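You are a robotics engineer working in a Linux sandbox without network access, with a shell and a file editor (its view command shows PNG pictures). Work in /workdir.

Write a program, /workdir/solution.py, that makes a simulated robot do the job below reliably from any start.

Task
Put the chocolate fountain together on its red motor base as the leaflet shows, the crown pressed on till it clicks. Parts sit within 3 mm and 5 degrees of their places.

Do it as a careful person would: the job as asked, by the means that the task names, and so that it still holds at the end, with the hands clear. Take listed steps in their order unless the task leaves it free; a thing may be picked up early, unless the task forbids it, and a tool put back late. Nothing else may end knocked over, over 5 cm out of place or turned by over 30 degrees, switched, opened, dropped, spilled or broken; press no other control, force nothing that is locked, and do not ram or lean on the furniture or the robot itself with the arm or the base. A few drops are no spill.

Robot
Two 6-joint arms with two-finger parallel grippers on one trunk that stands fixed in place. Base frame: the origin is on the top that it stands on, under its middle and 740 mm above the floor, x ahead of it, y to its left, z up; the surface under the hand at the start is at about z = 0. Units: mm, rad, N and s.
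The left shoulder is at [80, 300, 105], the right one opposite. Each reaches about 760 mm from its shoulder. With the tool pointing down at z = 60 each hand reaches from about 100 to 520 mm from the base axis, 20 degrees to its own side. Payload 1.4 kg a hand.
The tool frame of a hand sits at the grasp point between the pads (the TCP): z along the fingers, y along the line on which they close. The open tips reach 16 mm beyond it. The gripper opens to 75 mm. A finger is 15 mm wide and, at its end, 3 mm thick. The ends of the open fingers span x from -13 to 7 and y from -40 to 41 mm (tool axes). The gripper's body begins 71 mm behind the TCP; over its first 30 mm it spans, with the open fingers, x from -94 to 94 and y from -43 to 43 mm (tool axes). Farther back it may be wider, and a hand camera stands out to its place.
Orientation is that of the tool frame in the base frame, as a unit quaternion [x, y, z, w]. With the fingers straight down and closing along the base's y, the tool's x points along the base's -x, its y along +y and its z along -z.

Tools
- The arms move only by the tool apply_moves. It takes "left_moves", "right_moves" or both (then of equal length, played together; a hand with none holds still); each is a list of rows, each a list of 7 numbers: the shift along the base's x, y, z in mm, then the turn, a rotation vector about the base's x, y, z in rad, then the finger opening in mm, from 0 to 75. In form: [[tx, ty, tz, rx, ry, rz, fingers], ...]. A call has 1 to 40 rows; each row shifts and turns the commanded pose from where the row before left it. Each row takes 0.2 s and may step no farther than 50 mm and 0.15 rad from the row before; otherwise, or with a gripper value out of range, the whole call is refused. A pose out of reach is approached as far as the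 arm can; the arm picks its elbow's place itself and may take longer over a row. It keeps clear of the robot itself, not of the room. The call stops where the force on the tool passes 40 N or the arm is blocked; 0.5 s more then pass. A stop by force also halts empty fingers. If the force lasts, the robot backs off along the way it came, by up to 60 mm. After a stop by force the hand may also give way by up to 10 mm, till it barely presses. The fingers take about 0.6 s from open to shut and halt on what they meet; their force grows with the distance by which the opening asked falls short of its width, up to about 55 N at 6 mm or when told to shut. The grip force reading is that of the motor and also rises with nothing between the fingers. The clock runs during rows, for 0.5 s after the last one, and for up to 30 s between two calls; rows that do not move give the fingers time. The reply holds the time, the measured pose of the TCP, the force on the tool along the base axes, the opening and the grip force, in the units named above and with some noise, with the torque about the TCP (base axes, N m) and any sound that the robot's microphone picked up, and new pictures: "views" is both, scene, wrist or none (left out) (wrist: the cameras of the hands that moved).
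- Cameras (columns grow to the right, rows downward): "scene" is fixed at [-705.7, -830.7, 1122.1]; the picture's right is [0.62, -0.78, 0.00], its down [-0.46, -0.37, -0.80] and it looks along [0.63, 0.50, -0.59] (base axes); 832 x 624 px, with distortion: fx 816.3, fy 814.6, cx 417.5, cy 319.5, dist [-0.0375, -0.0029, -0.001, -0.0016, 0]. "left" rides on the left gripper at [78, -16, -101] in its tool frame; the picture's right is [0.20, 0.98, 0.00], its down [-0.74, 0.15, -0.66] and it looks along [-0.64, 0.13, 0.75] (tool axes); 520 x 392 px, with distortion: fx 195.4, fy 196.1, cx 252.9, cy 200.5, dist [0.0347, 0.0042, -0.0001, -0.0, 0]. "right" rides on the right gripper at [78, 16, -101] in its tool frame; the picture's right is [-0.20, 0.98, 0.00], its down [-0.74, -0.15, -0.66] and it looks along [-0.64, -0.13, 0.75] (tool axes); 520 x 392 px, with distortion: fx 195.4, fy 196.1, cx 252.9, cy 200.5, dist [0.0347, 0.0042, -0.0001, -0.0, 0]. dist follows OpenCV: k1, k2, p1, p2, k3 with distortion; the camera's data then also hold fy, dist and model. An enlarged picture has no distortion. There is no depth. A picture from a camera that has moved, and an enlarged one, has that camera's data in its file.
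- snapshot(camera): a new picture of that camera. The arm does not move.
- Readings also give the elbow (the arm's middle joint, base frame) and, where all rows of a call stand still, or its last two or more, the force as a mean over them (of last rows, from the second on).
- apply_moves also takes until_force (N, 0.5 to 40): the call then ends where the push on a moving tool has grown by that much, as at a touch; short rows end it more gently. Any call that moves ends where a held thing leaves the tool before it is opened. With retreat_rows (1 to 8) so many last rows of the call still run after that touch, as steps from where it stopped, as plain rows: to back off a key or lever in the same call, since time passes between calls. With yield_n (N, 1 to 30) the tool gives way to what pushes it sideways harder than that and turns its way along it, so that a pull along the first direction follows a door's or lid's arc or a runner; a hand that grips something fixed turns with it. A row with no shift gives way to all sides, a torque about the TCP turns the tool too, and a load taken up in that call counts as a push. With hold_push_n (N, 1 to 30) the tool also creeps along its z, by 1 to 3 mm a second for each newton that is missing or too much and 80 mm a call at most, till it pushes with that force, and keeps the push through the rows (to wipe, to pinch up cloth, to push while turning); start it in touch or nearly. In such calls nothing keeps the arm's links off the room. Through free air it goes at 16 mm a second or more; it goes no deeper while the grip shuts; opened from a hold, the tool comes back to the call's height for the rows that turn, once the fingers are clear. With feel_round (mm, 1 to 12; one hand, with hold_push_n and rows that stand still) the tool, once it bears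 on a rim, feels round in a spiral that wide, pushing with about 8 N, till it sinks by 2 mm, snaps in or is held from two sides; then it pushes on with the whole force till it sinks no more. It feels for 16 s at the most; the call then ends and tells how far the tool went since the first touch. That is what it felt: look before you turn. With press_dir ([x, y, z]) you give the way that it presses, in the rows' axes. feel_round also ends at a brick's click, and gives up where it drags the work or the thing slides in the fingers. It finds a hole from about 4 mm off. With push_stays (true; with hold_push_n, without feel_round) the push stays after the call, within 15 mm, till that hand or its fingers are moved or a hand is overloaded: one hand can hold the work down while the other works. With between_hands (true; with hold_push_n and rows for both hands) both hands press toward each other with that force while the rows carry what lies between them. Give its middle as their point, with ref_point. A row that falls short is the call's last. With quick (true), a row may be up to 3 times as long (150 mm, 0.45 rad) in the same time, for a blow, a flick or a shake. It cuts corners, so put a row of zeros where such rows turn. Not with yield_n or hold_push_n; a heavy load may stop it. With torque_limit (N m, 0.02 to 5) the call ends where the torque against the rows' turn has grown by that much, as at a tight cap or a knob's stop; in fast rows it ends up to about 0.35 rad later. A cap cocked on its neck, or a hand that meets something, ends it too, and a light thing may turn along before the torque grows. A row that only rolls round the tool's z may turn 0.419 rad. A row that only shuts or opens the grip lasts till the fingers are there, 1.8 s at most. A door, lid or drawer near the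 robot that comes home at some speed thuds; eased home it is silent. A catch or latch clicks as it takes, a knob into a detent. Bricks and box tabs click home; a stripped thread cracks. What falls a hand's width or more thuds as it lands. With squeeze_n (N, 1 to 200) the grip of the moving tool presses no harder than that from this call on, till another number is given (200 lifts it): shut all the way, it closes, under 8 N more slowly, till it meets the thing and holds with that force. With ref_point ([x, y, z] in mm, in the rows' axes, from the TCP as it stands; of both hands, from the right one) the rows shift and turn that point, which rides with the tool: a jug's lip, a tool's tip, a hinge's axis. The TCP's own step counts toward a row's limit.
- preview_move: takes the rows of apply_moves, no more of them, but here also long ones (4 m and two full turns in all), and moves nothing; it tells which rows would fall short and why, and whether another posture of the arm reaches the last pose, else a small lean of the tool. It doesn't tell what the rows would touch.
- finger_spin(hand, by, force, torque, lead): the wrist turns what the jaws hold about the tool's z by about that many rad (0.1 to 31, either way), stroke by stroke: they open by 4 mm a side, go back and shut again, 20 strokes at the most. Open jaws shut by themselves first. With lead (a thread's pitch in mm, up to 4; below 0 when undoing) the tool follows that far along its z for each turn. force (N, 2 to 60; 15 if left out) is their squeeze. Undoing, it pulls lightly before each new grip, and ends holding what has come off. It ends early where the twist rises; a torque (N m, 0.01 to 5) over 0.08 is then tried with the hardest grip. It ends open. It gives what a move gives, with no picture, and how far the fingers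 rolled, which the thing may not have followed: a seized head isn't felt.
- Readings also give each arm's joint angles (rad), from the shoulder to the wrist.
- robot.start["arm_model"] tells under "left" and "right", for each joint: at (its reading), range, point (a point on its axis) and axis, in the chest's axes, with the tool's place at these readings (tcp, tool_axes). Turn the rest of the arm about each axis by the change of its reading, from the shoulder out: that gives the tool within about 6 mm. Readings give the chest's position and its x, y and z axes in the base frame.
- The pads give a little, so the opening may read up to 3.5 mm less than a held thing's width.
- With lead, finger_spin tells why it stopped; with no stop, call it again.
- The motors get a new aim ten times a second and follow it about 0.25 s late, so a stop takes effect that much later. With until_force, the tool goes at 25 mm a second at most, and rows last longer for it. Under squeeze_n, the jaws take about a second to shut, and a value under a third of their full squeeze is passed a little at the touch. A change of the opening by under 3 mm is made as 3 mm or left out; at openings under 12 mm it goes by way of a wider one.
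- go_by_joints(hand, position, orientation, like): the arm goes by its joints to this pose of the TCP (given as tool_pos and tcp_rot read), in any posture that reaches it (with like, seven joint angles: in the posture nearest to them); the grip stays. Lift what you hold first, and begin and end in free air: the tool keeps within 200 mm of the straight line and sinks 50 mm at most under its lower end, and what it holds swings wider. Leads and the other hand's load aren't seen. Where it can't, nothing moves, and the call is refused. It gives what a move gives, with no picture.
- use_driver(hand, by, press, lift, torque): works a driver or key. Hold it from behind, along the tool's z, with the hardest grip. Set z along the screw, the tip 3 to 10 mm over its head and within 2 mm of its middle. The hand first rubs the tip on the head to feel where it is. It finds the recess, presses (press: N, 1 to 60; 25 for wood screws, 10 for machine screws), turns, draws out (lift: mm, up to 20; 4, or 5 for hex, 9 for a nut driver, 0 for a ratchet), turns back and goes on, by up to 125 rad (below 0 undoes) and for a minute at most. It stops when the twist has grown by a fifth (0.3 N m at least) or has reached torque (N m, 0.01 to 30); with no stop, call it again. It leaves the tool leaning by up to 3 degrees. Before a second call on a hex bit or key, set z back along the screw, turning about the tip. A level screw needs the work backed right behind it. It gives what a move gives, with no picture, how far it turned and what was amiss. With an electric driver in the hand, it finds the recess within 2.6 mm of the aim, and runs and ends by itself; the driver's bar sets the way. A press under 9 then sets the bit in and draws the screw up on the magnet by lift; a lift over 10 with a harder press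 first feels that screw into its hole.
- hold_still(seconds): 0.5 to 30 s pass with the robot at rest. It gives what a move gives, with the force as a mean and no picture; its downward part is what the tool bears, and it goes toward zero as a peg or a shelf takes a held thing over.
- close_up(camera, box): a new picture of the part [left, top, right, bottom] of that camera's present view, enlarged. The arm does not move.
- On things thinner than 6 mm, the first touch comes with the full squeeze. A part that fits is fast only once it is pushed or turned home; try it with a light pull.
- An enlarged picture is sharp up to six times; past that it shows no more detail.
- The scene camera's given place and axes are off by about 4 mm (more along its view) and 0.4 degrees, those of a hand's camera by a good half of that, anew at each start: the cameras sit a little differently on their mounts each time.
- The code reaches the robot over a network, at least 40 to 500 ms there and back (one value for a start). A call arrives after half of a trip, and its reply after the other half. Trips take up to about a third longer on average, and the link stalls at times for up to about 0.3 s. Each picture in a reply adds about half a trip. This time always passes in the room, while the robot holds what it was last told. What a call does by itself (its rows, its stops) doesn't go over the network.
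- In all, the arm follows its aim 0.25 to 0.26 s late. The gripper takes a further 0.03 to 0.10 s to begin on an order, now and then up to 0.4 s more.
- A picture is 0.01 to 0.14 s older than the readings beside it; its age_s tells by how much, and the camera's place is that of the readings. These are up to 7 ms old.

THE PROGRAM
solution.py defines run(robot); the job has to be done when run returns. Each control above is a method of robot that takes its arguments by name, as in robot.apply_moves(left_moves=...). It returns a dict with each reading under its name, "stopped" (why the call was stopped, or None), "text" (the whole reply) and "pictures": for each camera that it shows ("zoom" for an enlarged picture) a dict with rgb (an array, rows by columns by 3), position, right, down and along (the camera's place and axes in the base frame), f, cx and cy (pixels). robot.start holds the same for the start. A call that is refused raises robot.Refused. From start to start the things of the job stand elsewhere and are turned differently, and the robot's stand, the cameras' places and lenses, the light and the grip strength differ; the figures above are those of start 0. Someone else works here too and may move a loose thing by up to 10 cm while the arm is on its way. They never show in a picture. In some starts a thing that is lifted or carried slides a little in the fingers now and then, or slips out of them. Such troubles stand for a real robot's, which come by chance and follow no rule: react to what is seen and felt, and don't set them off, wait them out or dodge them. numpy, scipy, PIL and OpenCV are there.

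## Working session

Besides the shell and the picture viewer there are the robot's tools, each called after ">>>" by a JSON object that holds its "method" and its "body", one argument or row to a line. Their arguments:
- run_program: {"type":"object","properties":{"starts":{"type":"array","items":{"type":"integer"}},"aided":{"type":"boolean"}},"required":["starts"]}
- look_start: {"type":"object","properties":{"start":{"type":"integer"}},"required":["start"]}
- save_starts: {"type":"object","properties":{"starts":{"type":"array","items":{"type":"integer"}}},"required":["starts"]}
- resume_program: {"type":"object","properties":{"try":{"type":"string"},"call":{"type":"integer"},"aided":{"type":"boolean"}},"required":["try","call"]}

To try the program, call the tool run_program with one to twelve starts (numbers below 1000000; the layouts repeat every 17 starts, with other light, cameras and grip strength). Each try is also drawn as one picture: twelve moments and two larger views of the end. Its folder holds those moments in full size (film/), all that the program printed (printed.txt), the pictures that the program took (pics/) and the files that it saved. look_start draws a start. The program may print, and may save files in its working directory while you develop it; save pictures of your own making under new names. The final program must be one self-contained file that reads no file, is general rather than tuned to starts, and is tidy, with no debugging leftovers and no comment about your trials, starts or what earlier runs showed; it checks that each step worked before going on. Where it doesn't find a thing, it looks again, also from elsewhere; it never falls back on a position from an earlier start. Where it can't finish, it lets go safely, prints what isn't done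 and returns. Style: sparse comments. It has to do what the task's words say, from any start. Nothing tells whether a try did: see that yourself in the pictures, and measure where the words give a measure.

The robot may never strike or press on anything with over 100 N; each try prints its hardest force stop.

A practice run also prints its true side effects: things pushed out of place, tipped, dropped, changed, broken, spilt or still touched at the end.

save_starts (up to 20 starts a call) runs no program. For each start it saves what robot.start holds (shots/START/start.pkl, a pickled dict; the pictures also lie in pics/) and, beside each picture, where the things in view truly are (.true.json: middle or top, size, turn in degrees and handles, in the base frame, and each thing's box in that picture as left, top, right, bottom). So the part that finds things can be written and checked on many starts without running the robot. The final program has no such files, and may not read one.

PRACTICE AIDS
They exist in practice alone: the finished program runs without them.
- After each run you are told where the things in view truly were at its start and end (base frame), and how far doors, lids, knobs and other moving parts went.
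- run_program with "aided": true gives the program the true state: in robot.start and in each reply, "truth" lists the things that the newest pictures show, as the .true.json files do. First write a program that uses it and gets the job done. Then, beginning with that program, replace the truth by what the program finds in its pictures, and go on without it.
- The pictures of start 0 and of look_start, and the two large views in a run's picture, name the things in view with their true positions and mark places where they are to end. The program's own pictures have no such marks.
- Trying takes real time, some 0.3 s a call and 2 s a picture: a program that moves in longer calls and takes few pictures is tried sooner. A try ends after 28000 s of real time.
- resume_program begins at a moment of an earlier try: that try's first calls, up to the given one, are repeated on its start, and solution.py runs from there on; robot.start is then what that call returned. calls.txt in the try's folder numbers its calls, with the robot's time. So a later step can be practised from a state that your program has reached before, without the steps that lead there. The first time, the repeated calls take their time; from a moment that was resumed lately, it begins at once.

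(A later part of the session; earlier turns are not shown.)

View /workdir/pics/a.png

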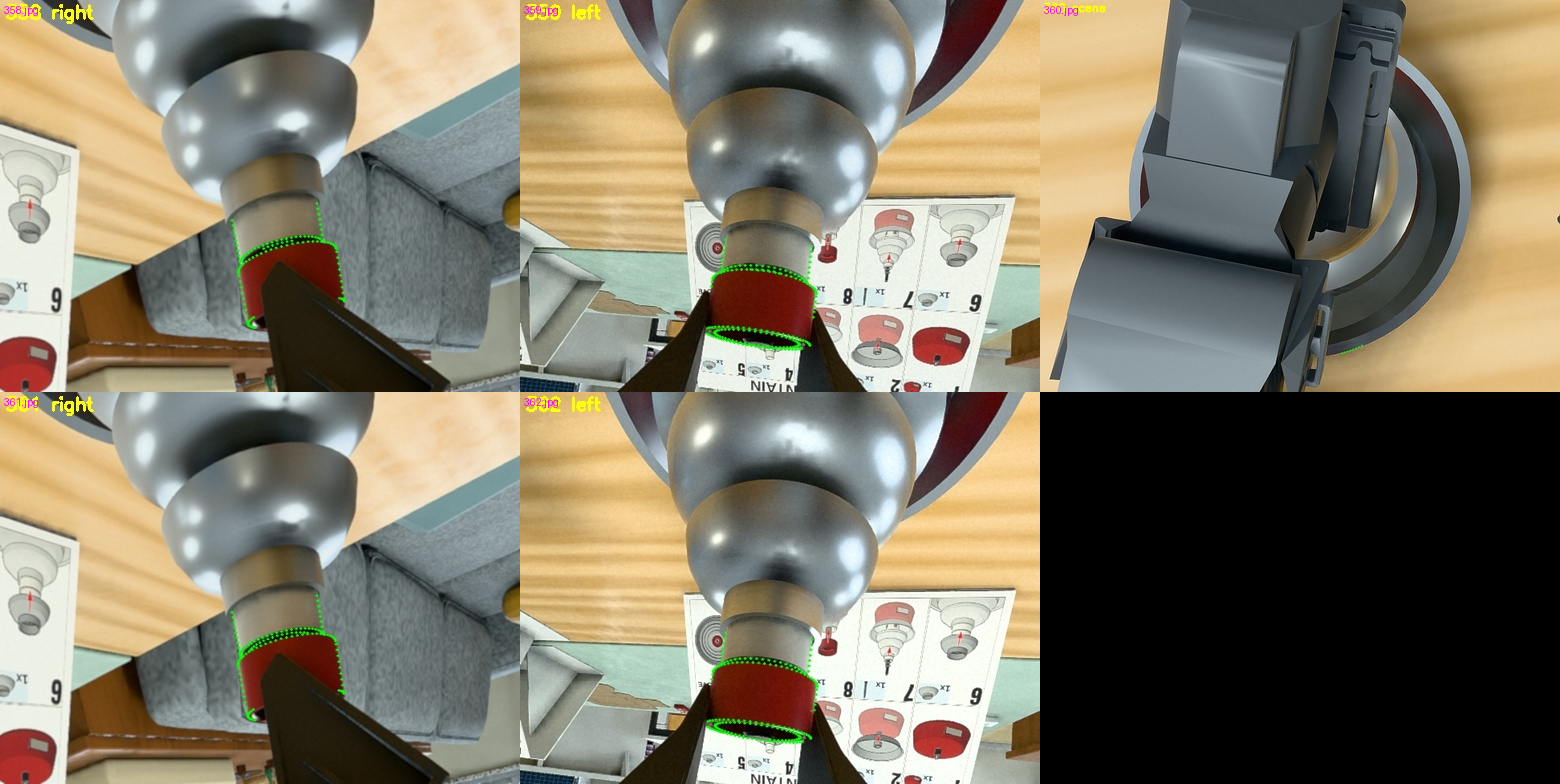

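```bash
cd /workdir && ls -la src dev && wc -l src/*.py && cat dev/cfg.json
```

```text
dev:
total 420
drwxr-xr-x 3 agent agent  4096 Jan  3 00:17 .
drwxr-xr-x 9 agent agent  4096 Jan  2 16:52 ..
drwxr-xr-x 2 agent agent  4096 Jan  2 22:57 __pycache__
-rw-r--r-- 1 agent agent   428 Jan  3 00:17 at.py
-rw-r--r-- 1 agent agent   796 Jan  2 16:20 b2.py
-rw-r--r-- 1 agent agent   354 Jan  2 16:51 build.py
-rw-r--r-- 1 agent agent 85237 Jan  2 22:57 built.py
-rw-r--r-- 1 agent agent  3640 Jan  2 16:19 bundle.py
-rw-r--r-- 1 agent agent    74 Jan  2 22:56 cfg.json
-rw-r--r-- 1 agent agent    74 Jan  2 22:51 cfg_std.json
-rw-r--r-- 1 agent agent   215 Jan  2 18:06 crop.py
-rw-r--r-- 1 agent agent   411 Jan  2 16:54 d1.py
-rw-r--r-- 1 agent agent   740 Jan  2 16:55 d2.py
-rw-r--r-- 1 agent agent  1037 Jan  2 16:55 d3.py
-rw-r--r-- 1 agent agent  1198 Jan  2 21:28 d4.py
-rw-r--r-- 1 agent agent   980 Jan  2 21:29 d5.py
-rw-r--r-- 1 agent agent  1003 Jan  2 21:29 d6.py
-rw-r--r-- 1 agent agent   437 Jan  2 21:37 d7.py
-rw-r--r-- 1 agent agent   585 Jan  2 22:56 d8.py
-rw-r--r-- 1 agent agent  4425 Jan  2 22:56 devlog.py
-rw-r--r-- 1 agent agent  2032 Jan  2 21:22 dry.py
-rw-r--r-- 1 agent agent   156 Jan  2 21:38 ed.py
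-rw-r--r-- 1 agent agent 71866 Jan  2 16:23 err1.pkl
-rw-r--r-- 1 agent agent  1096 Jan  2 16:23 err1.py
-rw-r--r-- 1 agent agent  8739 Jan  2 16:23 err1.txt
-rw-r--r-- 1 agent agent  1925 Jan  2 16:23 err2.py
-rw-r--r-- 1 agent agent  2307 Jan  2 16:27 err3.py
-rw-r--r-- 1 agent agent  1422 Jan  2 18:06 exp_close.py
-rw-r--r-- 1 agent agent   705 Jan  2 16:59 exp_finger.py
-rw-r--r-- 1 agent agent  2663 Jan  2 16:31 exp_fric.py
-rw-r--r-- 1 agent agent  3657 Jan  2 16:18 exp_gather.py
-rw-r--r-- 1 agent agent   444 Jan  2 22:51 exp_peek.py
-rw-r--r-- 1 agent agent   941 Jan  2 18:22 exp_press.py
-rw-r--r-- 1 agent agent  1185 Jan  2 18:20 exp_stiff.py
-rw-r--r-- 1 agent agent  1245 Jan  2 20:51 exp_survey.py
-rw-r--r-- 1 agent agent  1889 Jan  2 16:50 fake.py
-rw-r--r-- 1 agent agent  1484 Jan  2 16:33 fr1.py
-rw-r--r-- 1 agent agent  1091 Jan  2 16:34 fr2.py
-rw-r--r-- 1 agent agent   677 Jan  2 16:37 fr3.py
-rw-r--r-- 1 agent agent  1519 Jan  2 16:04 kin0.py
-rw-r--r-- 1 agent agent   436 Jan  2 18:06 lg.py
-rw-r--r-- 1 agent agent   190 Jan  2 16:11 load.py
-rwxr-xr-x 1 agent agent   334 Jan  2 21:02 par.sh
-rw-r--r-- 1 agent agent  1091 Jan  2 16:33 plot.py
-rw-r--r-- 1 agent agent   652 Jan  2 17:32 raw1.py
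-rw-r--r-- 1 agent agent   682 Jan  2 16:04 reach.py
-rw-r--r-- 1 agent agent  1931 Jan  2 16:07 rect.py
-rw-r--r-- 1 agent agent   493 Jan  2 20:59 s1.py
-rw-r--r-- 1 agent agent   368 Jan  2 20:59 s2.py
-rw-r--r-- 1 agent agent   990 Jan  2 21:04 s3.py
-rw-r--r-- 1 agent agent   510 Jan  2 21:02 s4.py
-rw-r--r-- 1 agent agent  1890 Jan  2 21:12 s5.py
-rw-r--r-- 1 agent agent   921 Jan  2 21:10 s6.py
-rw-r--r-- 1 agent agent   288 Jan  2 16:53 show.py
-rw-r--r-- 1 agent agent   935 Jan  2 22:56 sm.py
-rw-r--r-- 1 agent agent   323 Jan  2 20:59 sv.py
-rw-r--r-- 1 agent agent   587 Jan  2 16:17 t1.py
-rw-r--r-- 1 agent agent   947 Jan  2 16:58 tip1.py
-rw-r--r-- 1 agent agent   814 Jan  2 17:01 tip2.py
-rw-r--r-- 1 agent agent   621 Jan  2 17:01 tip3.py
-rw-r--r-- 1 agent agent  1287 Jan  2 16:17 util.py
-rw-r--r-- 1 agent agent   511 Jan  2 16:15 v1.py
-rw-r--r-- 1 agent agent   432 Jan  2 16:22 v2.py
-rw-r--r-- 1 agent agent   443 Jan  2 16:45 v3.py
-rw-r--r-- 1 agent agent   161 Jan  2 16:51 wrap.py

src:
total 116
drwxr-xr-x 2 agent agent  4096 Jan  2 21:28 .
drwxr-xr-x 9 agent agent  4096 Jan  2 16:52 ..
-rw-r--r-- 1 agent agent  2005 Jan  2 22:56 a_base.py
-rw-r--r-- 1 agent agent  6935 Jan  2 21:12 b_shapes.py
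-rw-r--r-- 1 agent agent  3157 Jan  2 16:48 c_kin.py
-rw-r--r-- 1 agent agent  9360 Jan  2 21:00 d_vision.py
-rw-r--r-- 1 agent agent  4777 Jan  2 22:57 e_belief.py
-rw-r--r-- 1 agent agent  8234 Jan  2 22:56 f_arm.py
-rw-r--r-- 1 agent agent  7112 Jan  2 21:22 g_plan.py
-rw-r--r-- 1 agent agent  6466 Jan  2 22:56 h_bench.py
-rw-r--r-- 1 agent agent  6413 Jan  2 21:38 i_find.py
-rw-r--r-- 1 agent agent  7373 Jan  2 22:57 j_survey.py
-rw-r--r-- 1 agent agent  7492 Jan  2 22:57 k_handle.py
-rw-r--r-- 1 agent agent 15449 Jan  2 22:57 l_job.py
-rw-r--r-- 1 agent agent   450 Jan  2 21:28 m_run.py
   84 src/a_base.py
  145 src/b_shapes.py
   65 src/c_kin.py
  177 src/d_vision.py
  124 src/e_belief.py
  152 src/f_arm.py
  142 src/g_plan.py
  118 src/h_bench.py
  119 src/i_find.py
  134 src/j_survey.py
  153 src/k_handle.py
  322 src/l_job.py
   11 src/m_run.py
 1746 total
{"wrap":["install","take","put_on","set_down","recover","search","find"]}
```

```bash
cd /workdir && cat src/a_base.py src/b_shapes.py src/c_kin.py src/d_vision.py
```

```text
"""Assembles the chocolate fountain: basin, tower, three tiers, auger, crown."""
import functools

import cv2
import numpy as np
from scipy.linalg import block_diag
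from scipy.sparse.csgraph import dijkstra
from scipy.spatial import ConvexHull, KDTree
from scipy.spatial.transform import Rotation

EX, EY, UP = np.eye(3)
FLIP = np.diag([-1.0, 1.0, -1.0])
RNG = np.random.default_rng(0)
norm = np.linalg.norm
rad = np.radians


class Trouble(Exception):
    """A step did not work out."""


class Lost(Trouble):
    """A part has to be looked for again."""

    def __init__(self, part):
        super().__init__("the %s is not where it should be" % part.name)
        self.part = part


def unit(v):
    return v / np.maximum(norm(v, axis=-1, keepdims=True), 1e-12)


def rot(w):
    w = np.asarray(w, float)
    return Rotation.from_rotvec(w.reshape(-1, 3)).as_matrix().reshape(w.shape[:-1] + (3, 3))


def rotvec(R):
    return Rotation.from_matrix(R).as_rotvec()


def about(axis, angle):
    return rot(np.multiply.outer(angle, axis))


def apply(R, v):
    return np.einsum("...ij,...j->...i", R, v)


def swing(a, b):
    """Rotation vector of the shortest turn from direction a to direction b."""
    c = np.cross(a, b)
    return unit(c) * np.arctan2(norm(c, axis=-1), (a * b).sum(-1))[..., None]


def level(v):
    return np.asarray(v, float) * [1, 1, 0]


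def bearing(v):
    return np.arctan2(v[..., 1], v[..., 0])


def polar(angle):
    return np.stack([np.cos(angle), np.sin(angle), np.zeros_like(angle)], -1)


def combinations(*values):
    return [grid.ravel() for grid in np.meshgrid(*values, indexing="ij")]


def shifted(point):
    """Turns a twist (shift, turn) about the origin into the same twist about a point."""
    A = np.eye(6)
    A[:3, 3:] = np.cross(np.eye(3), point).T
    return A


def hand_rotation(heading, tilt):
    """Tool axes with the fingers leaning from straight down towards a heading."""
    return about(UP, heading) @ about(EY, -np.asarray(tilt)) @ FLIP


class Shape:
    """A turned part: its section as (radius, height), anticlockwise.
    A third entry marks a crisp edge (1), or the start of a ribbed stretch that has an outline only from afar (2)."""

    def __init__(self, *section):
        self.rz = np.array([v[:2] for v in section], float)
        self.crisp, self.ribbed = (np.array([v[2:] == (mark,) for v in section]) for mark in (1, 2))
        self.step = np.roll(self.rz, -1, 0) - self.rz
        self.normal = unit(self.step[:, ::-1] * [1, -1])
        self.radius, self.height = self.rz.max(0)

    @functools.cache
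    def cloud(self, spacing):
        """Points all over the surface."""
        rings = []
        for start, step in zip(self.rz, self.step):
            for r, z in np.linspace(start, start + step, int(norm(step) / spacing) + 1, endpoint=False):
                if all(np.hypot(r - a, z - b) > spacing / 3 for a, b in rings):
                    rings.append((r, z))
        return np.vstack([r * polar(np.linspace(0, 2 * np.pi, int(7 * r / spacing) + 2)[1:]) + z * UP for r, z in rings])

    def contour(self, rho, h, spacing):
        """Points, tangents and outward directions of the edges seen from (rho, 0, h)."""
        rows = []
        for i, (r, z) in enumerate(self.rz):
            before, after = self.normal[i - 1], self.normal[i]
            if self.ribbed[i] and spacing < 2.5:
                continue
            if r > 0:
                n = max(int(2 * np.pi * r / spacing), 12)
                phi = (np.arange(n) + 0.5) * 2 * np.pi / n
                f0, f1 = (m[0] * (rho * np.cos(phi) - r) + m[1] * (h - z) > 0 for m in (before, after))
                phi = phi[(f0 != f1) | (f0 & self.crisp[i])]
                rows.append(np.broadcast_arrays(r, z, phi, 0, 1, 0, *unit(before + after)))
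            length = norm(self.step[i])
            if after[0] > 0.05 and length > 3:
                cos = (r - after[1] * (h - z) / after[0]) / rho
                if abs(cos) < 0.97:
                    n = max(int(length / spacing), 1)
                    rr, zz = (self.rz[i] + np.outer((np.arange(n) + 0.5) / n, self.step[i])).T
                    dr, dz = self.step[i] / length
                    for phi in (np.arccos(cos), -np.arccos(cos)):
                        rows.append(np.broadcast_arrays(rr, zz, phi, dr, 0, dz, *after))
        r, z, phi, tr, tp, tz, nr, nz = np.hstack([np.array(row, float) for row in rows])
        c, s = np.cos(phi), np.sin(phi)
        return (np.c_[r * c, r * s, z], np.c_[tr * c - tp * s, tr * s + tp * c, tz], np.c_[nr * c, nr * s, nz])

    def blocks(self, X, D):
        """Which of the sight lines X + t D (0 < t < 1) meet the part."""
        (nr, nz), c = self.normal.T, (self.normal * self.rz).sum(1)
        dd, xd, xx = ((a[:, :2] * b[:, :2]).sum(1)[:, None] for a, b in ((D, D), (X, D), (X, X)))
        u, v = c - nz * X[:, 2:], -nz * D[:, 2:]
        A, B, C = nr ** 2 * dd - v * v, nr ** 2 * xd - u * v, nr ** 2 * xx - u * u
        root = np.sqrt(np.maximum(B * B - A * C, 0))
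        hit = np.zeros(len(X), bool)
        for t in (-B + root, -B - root):
            t = t / np.where(np.abs(A) < 1e-9, 1e-9, A)
            r = np.sqrt(np.maximum(dd * t * t + 2 * xd * t + xx, 0)) - self.rz[:, 0]
            z = X[:, 2:] + t * D[:, 2:] - self.rz[:, 1]
            s = (r * self.step[:, 0] + z * self.step[:, 1]) / (self.step ** 2).sum(1)
            hit |= ((t > 0) & (t < 1) & (s >= 0) & (s <= 1) & (np.abs(r * nr + z * nz) < 0.02)).any(1)
        return hit


def tier_shape(bore, *dome):
    return Shape(*dome, (bore + 2.5, 21.1, 1), (bore + 2.5, 33.05, 1), (bore, 33.05, 1), (bore, 18.55, 1),
                 (dome[-1][0] - 1, dome[-1][1] - 2), (dome[0][0] - 2, 0))


SHAPES = {
    "base": Shape((0, 0), (66, 0), (66, 3.2), (70, 3.2), (74, 11.5), (66, 62), (61.4, 66), (7.9, 66, 1), (7.9, 86.5),
                  (6.7, 88), (4, 88, 1), (4, 99.8), (2.6, 101), (0, 101)),
    "basin": Shape((8.6, 0, 1), (62, 0), (70.8, 5.2), (83.3, 32.5), (87, 35.4), (87, 36.1, 1), (81.4, 34.6, 1),
                   (70.5, 8.3, 1), (12.8, 2.1, 1), (12.8, 18.1, 1), (11.8, 19.1, 1), (8.6, 19.1, 1)),
    "tower": Shape((13.3, 0, 1), (24.5, 0, 1), (24.5, 61.7, 1), (22, 61.7), (22, 93.7, 1), (19.5, 93.7),
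                   (19.5, 123.75, 1), (17, 123.75), (17, 154, 1), (13.3, 154, 1)),
    "large": tier_shape(22.5, (60, 0, 1), (58, 8.15, 1), (42, 17)),
    "medium": tier_shape(20, (49, 0, 1), (47.6, 6.2), (36.6, 17.6)),
    "small": tier_shape(17.5, (38, 0, 1), (36, 7.5), (29.8, 17.3)),
    "auger": Shape((4.8, 0, 1), (11.35, 0, 1), (11.35, 16, 2), (10.8, 20, 2), (10.8, 117, 2), (6, 124), (6, 160, 1),
                   (0, 160), (0, 14), (4.8, 14)),
    "crown": Shape((17.5, 0), (20, 0, 1), (20, 19.8, 1), (16.1, 19.8, 1), (16.1, 12.2), (8.1, 12.2, 1), (8.1, 9.6),
                   (17.5, 9.6)),
}


class Body:
    """A part in space: the middle of its underside and the direction of its axis."""

    def __init__(self, name, foot, axis=UP):
        self.name, self.shape = name, SHAPES[name]
        self.foot, self.axis = np.array(foot, float), unit(np.array(axis, float))

    def at(self, height):
        return self.foot + height * self.axis

    @property
    def middle(self):
        return self.at(self.shape.height / 2)

    def moved(self, R=np.eye(3), shift=0.0, pivot=0.0):
        return Body(self.name, R @ (self.foot - pivot) + pivot + shift, R @ self.axis)

    def frame(self, eye):
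        side = unit(np.cross(self.axis, eye - self.foot + 1e-6))
        return np.array([np.cross(side, self.axis), side, self.axis])

    def cloud(self, spacing):
        return self.shape.cloud(spacing) @ self.frame(self.foot + [1, 2, 3]) + self.foot

    def contour(self, eye, spacing):
        F = self.frame(eye)
        rho, _, h = F @ (eye - self.foot)
        points, tangents, outward = self.shape.contour(rho, h, spacing)
        return points @ F + self.foot, tangents @ F, outward @ F

    def blocks(self, X, eye):
        F = self.frame(eye)
        return self.shape.blocks((X - self.foot) @ F.T, (eye - X) @ F.T)


class Hull:
    """A convex piece of the robot that may hide things."""

    def __init__(self, corners):
        self.planes = ConvexHull(corners).equations

    def blocks(self, X, eye):
        n, c = self.planes[:, :3], self.planes[:, 3]
        rate = (eye - X) @ n.T
        t = -(X @ n.T + c) / np.where(np.abs(rate) < 1e-9, 1e-9, rate)
        return np.where(rate < 0, t, 0).max(1, initial=0) < np.where(rate >= 0, t, 1).min(1, initial=1)


class Balls:
    def __init__(self, centres, radii):
        self.centres, self.radii = centres, radii

    def blocks(self, X, eye):
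        d, c = X - eye, self.centres - eye
        dd, dc, cc = (d * d).sum(1)[:, None], d @ c.T, (c * c).sum(1)
        t = np.clip(dc / dd, 0, 1)
        return ((cc - 2 * t * dc + t * t * dd < self.radii ** 2) & (cc > self.radii ** 2)).any(1)


class Chain:
    """Kinematics of one arm; angles count from upper arm upright, forearm ahead, fingers down."""
    UPPER = np.array([0, 0, 264.0])
    FORE = np.array([245.0, 0, 60])
    WRIST = np.array([0, 0, -74.0])
    TOOL = np.array([44.0, 0, 166.3])
    SHOULDER = np.array([20.0, 0, 105])
    ZERO = np.array([0, 0, 1, 1, 1, 0]) * np.pi / 2
    USED = [0, 1, 3, 4, 5, 6]

    def __init__(self, model):
        self.foot = level(model["point"][0])
        s = np.sign(model["axis"][0][2])
        self.sign = np.array([s, 1, 1, 1, -s, -s])
        ends = np.array([self.angles(e) for e in np.array(model["range"]).T])
        self.low, self.high = ends.min(0), ends.max(0)

    def angles(self, reading):
        return self.sign * (np.asarray(reading)[self.USED] - self.ZERO)

    def links(self, q):
        """Shoulder, elbow, wrist, roll centre, TCP and the tool's axes."""
        q = np.asarray(q)
        R = about(UP, q[..., 0])
        points = [self.foot + R @ self.SHOULDER]
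        for i, link in enumerate((self.UPPER, self.FORE, self.WRIST)):
            R = R @ about(EY, q[..., i + 1])
            points.append(points[-1] + R @ link)
        R = R @ about(EX, q[..., 4]) @ about(UP, q[..., 5]) @ FLIP
        return points + [points[-1] + R @ self.TOOL, R]

    def forward(self, q):
        return self.links(q)[-2:]

    def screws(self, q):
        """The twist that each joint gives the hand, and the lever of the hand's weight about it."""
        shoulder, elbow, wrist, centre, _, R = self.links(q)
        plane = about(UP, q[..., 0])
        pitch = plane[..., 1]
        side = (plane @ about(EY, q[..., 1:4].sum(-1)))[..., 0]
        axes = np.stack(np.broadcast_arrays(UP, pitch, pitch, pitch, side, -R[..., 2]), -2)
        points = np.stack(np.broadcast_arrays(self.foot, shoulder, elbow, wrist, centre, centre), -2)
        weight = (centre + 80 * R[..., 2])[..., None, :]
        lever = (np.cross(weight - points, -UP) * axes).sum(-1) / 1000
        return np.concatenate([np.cross(points, axes), axes], -1), lever

    def inverse(self, p, R):
        """Joint angles for TCP poses, and how far they stay from the joints' and the reach's limits."""
        w = p - R @ self.TOOL - self.foot
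        yaw = np.arctan2(w[..., 1], w[..., 0])
        M = about(UP, -yaw) @ R @ FLIP
        pitch = np.arctan2(M[..., 0, 2], M[..., 2, 2])
        out = np.hypot(w[..., 0], w[..., 1])
        x = out - self.SHOULDER[0] - self.WRIST[2] * np.sin(pitch)
        z = w[..., 2] - self.SHOULDER[2] - self.WRIST[2] * np.cos(pitch)
        a, b, d = norm(self.UPPER), norm(self.FORE), np.hypot(x, z)
        bend = np.arccos(np.clip((d * d - a * a - b * b) / (2 * a * b), -1, 1))
        q2 = np.arctan2(x, z) - np.arctan2(b * np.sin(bend), a + b * np.cos(bend))
        q3 = bend - np.arctan2(self.FORE[0], self.FORE[2])
        q = np.stack([yaw, q2, q3, pitch - q2 - q3, -np.arcsin(np.clip(M[..., 1, 2], -1, 1)),
                      np.arctan2(M[..., 1, 0], M[..., 1, 1])], -1)
        room = np.minimum(q - self.low, self.high - q).min(-1)
        return q, np.minimum.reduce([room, (bend - 0.4) / 2, (out - 60) / 200])


class View:
    """A picture with its camera and the things that may block its sight."""
    BINS = 8

    def __init__(self, picture, blockers=()):
        self.rgb = np.asarray(picture["rgb"])
        self.eye = np.array(picture["position"], float)
        self.axes = np.array([picture[k] for k in ("right", "down", "along")], float)
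        self.f = np.array([picture["f"], picture.get("fy", picture["f"])], float)
        self.centre = np.array([picture["cx"], picture["cy"]], float)
        self.dist = np.array(picture.get("dist", np.zeros(5)), float)
        self.size = np.array(self.rgb.shape[1::-1])
        self.image = (255 * (self.rgb / 255.0) ** 0.7).astype(np.float32)
        self.blockers = list(blockers)
        self.maps = {}

    def project(self, P):
        c = (P - self.eye) @ self.axes.T
        xy = np.clip(c[..., :2] / np.maximum(c[..., 2:], 1e-6), -2, 2)
        x, y = xy[..., 0], xy[..., 1]
        k1, k2, p1, p2, k3 = self.dist
        r2 = x * x + y * y
        g = 1 + r2 * (k1 + r2 * (k2 + r2 * k3))
        uv = np.stack([x * g + 2 * p1 * x * y + p2 * (r2 + 2 * x * x), y * g + p1 * (r2 + 2 * y * y) + 2 * p2 * x * y], -1)
        return np.where(c[..., 2:] > 1, uv * self.f + self.centre, -1e4)

    def inside(self, uv, border=3):
        return ((uv > border) & (uv < self.size - 1 - border)).all(-1)

    def sees(self, P, others=()):
        seen = self.inside(self.project(P))
        for b in [*self.blockers, *others]:
            if seen.any():
                seen[seen] = ~b.blocks(P[seen], self.eye)
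        return seen

    def scale(self, point):
        """Pixels per millimetre at a point."""
        return self.f[0] / max((point - self.eye) @ self.axes[2], 20)

    def sample(self, image, uv):
        flat = uv.reshape(-1, uv.shape[-2], 2).astype(np.float32)
        out = cv2.remap(image, flat[..., 0], flat[..., 1], cv2.INTER_LINEAR, borderMode=cv2.BORDER_REPLICATE)
        return out.reshape(uv.shape[:-1] + image.shape[2:])

    def lookup(self, mask, P):
        """Which points fall on a mask's pixels."""
        uv = self.project(P)
        inside = self.inside(uv)
        u, v = np.moveaxis(np.rint(uv).astype(int) * inside[..., None], -1, 0)
        return inside & (mask[v, u] > 0)

    def edge_map(self, tolerance):
        """For each direction, how near a pixel lies to an edge of that direction, less what is usual around it."""
        if "thin" not in self.maps:
            smooth = cv2.GaussianBlur(self.image, (0, 0), 0.8)
            gx, gy = (cv2.Sobel(smooth, -1, *d) / 8 for d in ((1, 0), (0, 1)))
            xx, xy, yy = (gx * gx).mean(2), (gx * gy).mean(2), (gy * gy).mean(2)
            angle, power = np.arctan2(2 * xy, xx - yy) / 2, np.hypot(2 * xy, xx - yy)
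            grid = np.mgrid[:self.size[1], :self.size[0]][::-1].transpose(1, 2, 0)
            step = np.stack([np.cos(angle), np.sin(angle)], -1)
            ridge = power >= np.maximum(self.sample(power, grid + step), self.sample(power, grid - step))
            strength = ridge * power / (power + 16)
            self.maps["thin"] = [(strength * np.cos(angle - k * np.pi / self.BINS) ** 8).astype(np.float32)
                                 for k in range(self.BINS)]
        if tolerance not in self.maps:
            layers = []
            for thin in self.maps["thin"]:
                near = cv2.GaussianBlur(cv2.dilate(thin, np.ones((tolerance + 1,) * 2)), (0, 0), 0.4 * tolerance)
                layers.append(near - 0.7 * cv2.blur(near, (6 * tolerance + 1,) * 2))
            self.maps[tolerance] = np.array(layers)
        return self.maps[tolerance]

    def edge_score(self, uv, normals, tolerance):
        k = np.round(np.arctan2(normals[:, 1], normals[:, 0]) * self.BINS / np.pi).astype(int) % self.BINS
        u, v = (np.clip(np.rint(uv[..., i]).astype(int), 0, self.size[i] - 1) for i in (0, 1))
        return self.edge_map(tolerance)[k, v, u] * self.inside(uv, 1)


class Outline:
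    """The visible edges of some bodies in a view, and how they shift as the bodies move about a pivot."""

    def __init__(self, view, bodies, others, pivot, pitch):
        parts = [b.contour(view.eye, pitch / view.scale(b.middle)) for b in bodies]
        P, T, N = (np.vstack(a) for a in zip(*parts))
        seen = view.sees(P + 0.25 * N, [*bodies, *others])
        self.points, T = P[seen], T[seen]
        self.uv = view.project(self.points)
        slope = np.stack([(view.project(self.points + 0.01 * e) - self.uv) * 100 for e in np.eye(3)], -1)
        self.tangent = unit(apply(slope, T))
        self.normal = self.tangent[:, ::-1] * [1, -1]
        self.motion = np.concatenate([slope, np.cross((self.points - pivot)[:, None], slope)], -1)
        self.across = np.einsum("ni,nij->nj", self.normal, self.motion)

    def edges(self, view, reach):
        """Offsets and strengths of the edges in the picture along each normal."""
        d = np.arange(-reach - 2, reach + 2.1, 0.5)
        uv = self.uv[:, None] + d[:, None] * self.normal[:, None]
        line = sum(view.sample(view.image, uv + t * self.tangent[:, None]) for t in (-1.5, 0, 1.5)) / 3
        line = cv2.GaussianBlur(line, (7, 1), 1.2)
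        g = norm(line[:, 2:] - line[:, :-2], axis=2) / np.sqrt(3)
        a, b, c = g[:, :-2], g[:, 1:-1], g[:, 2:]
        offset = d[2:-2] + 0.25 * np.clip((a - c) / np.minimum(a - 2 * b + c, -1e-6), -2, 2)
        shoulder = cv2.dilate(g, np.ones((1, 9)))[:, 1:-1]
        return offset, ((b >= a) & (b > c) & (b > 0.45 * shoulder)) * b * b / (b * b + 9)


class Match:
    """Bodies fitted to a view: their twist from the guess, its information, and the share of edges found."""

    def __init__(self, guess, pivot, twist, info=None, score=0.0, count=0):
        self.guess, self.pivot, self.twist, self.info, self.score, self.count = guess, pivot, twist, info, score, count
        self.bodies = [self.carry(b) for b in guess]

    def carry(self, body):
        return body.moved(rot(self.twist[3:]), self.twist[:3], self.pivot)


def polish(view, bodies, others, pivot, prior, twist):
    """Pulls the outline onto the nearest edges."""
    for width in (2.5, 1.5, 1.0):
        line = Outline(view, Match(bodies, pivot, twist).bodies, others, pivot + twist[:3], 3.0)
        if len(line.uv) < 12:
            return Match(bodies, pivot, twist, np.zeros((6, 6)))
        offset, strength = line.edges(view, 2 * width + 1)
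        rows, step = np.arange(len(offset)), np.zeros(6)
        for _ in range(5):
            weights = strength * np.exp(-0.5 * ((offset - (line.across @ step)[:, None]) / (0.7 * width)) ** 2)
            pick = weights.argmax(1)
            weight = weights[rows, pick]
            info = line.across.T @ (weight[:, None] * line.across) * 0.5
            step = np.linalg.solve(info + prior, line.across.T @ (weight * offset[rows, pick]) * 0.5 - prior @ twist)
        twist = np.r_[twist[:3] + step[:3], rotvec(rot(step[3:]) @ rot(twist[3:]))]
    return Match(bodies, pivot, twist, info, weight.mean(), len(weight))


def fit(view, bodies, spread, others=(), pivot=None):
    """Fits bodies as one rigid thing; spread holds the doubt in their shift and their turn about the pivot."""
    pivot = bodies[0].middle if pivot is None else pivot
    cov = np.diag(np.square(spread)) if np.ndim(spread) == 1 else spread
    prior = np.linalg.inv(cov)
    pitch = max(3.0, max(b.shape.radius * view.scale(b.middle) for b in bodies) / 9)
    line = Outline(view, bodies, others, pivot, pitch)
    if len(line.uv) < 12:
        return Match(bodies, pivot, np.zeros(6), np.zeros((6, 6)))
    extent = np.sqrt(np.einsum("ni,ij,nj->n", line.across, cov, line.across).mean())
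    seeds = [np.zeros(6)]
    if extent > 1.5:
        twists = RNG.multivariate_normal(np.zeros(6), cov, 3000)
        stiffness = line.across.T @ line.across / len(line.uv)
        for tolerance in [t for t in (16, 8, 4) if t < extent / 1.5] + [2, 2]:
            uv = line.uv + (twists @ line.motion.reshape(-1, 6).T).reshape(len(twists), -1, 2)
            score = view.edge_score(uv, line.normal, tolerance).mean(1) - 0.003 * ((twists @ prior) * twists).sum(1)
            best = twists[np.argsort(-score)[:60]]
            jitter = np.linalg.inv(stiffness / (0.45 * tolerance) ** 2 + 4 * prior)
            twists = np.vstack([best, np.repeat(best, 20, 0) + RNG.multivariate_normal(np.zeros(6), jitter, 1200)])
        seeds = [best[0]]
        for t in best:
            if len(seeds) < 3 and all((t - s) @ stiffness @ (t - s) > 4 for s in seeds):
                seeds.append(t)
        seeds.append(np.zeros(6))
    matches = [polish(view, bodies, others, pivot, prior, s) for s in seeds]
    most = max(m.count for m in matches) or 1
    best = max(matches, key=lambda m: m.score * min(1, 1.3 * m.count / most) - 0.002 * m.twist @ prior @ m.twist)
    return polish(view, bodies, others, pivot, prior, best.twist)


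FINGER = np.array([(6, 0, 17), (-9, 0, 17), (6, 4, 17), (-9, 4, 17), (8, -1, -58), (8, 26, -58), (-70, -1, -58),
                   (-70, 26, -58), (8, 24, -42), (-60, 0, -35)], float)
PALM = np.array([(x, y, z) for x in (-94, 10) for y in (-46, 46) for z in (-57, -190)], float)


def hand_hulls(p, R, opening):
    fingers = [(FINGER + [0, opening / 2, 0]) * [1, s, 1] for s in (1, -1)]
    return [Hull(corners @ R.T + p) for corners in fingers + [PALM]]
```

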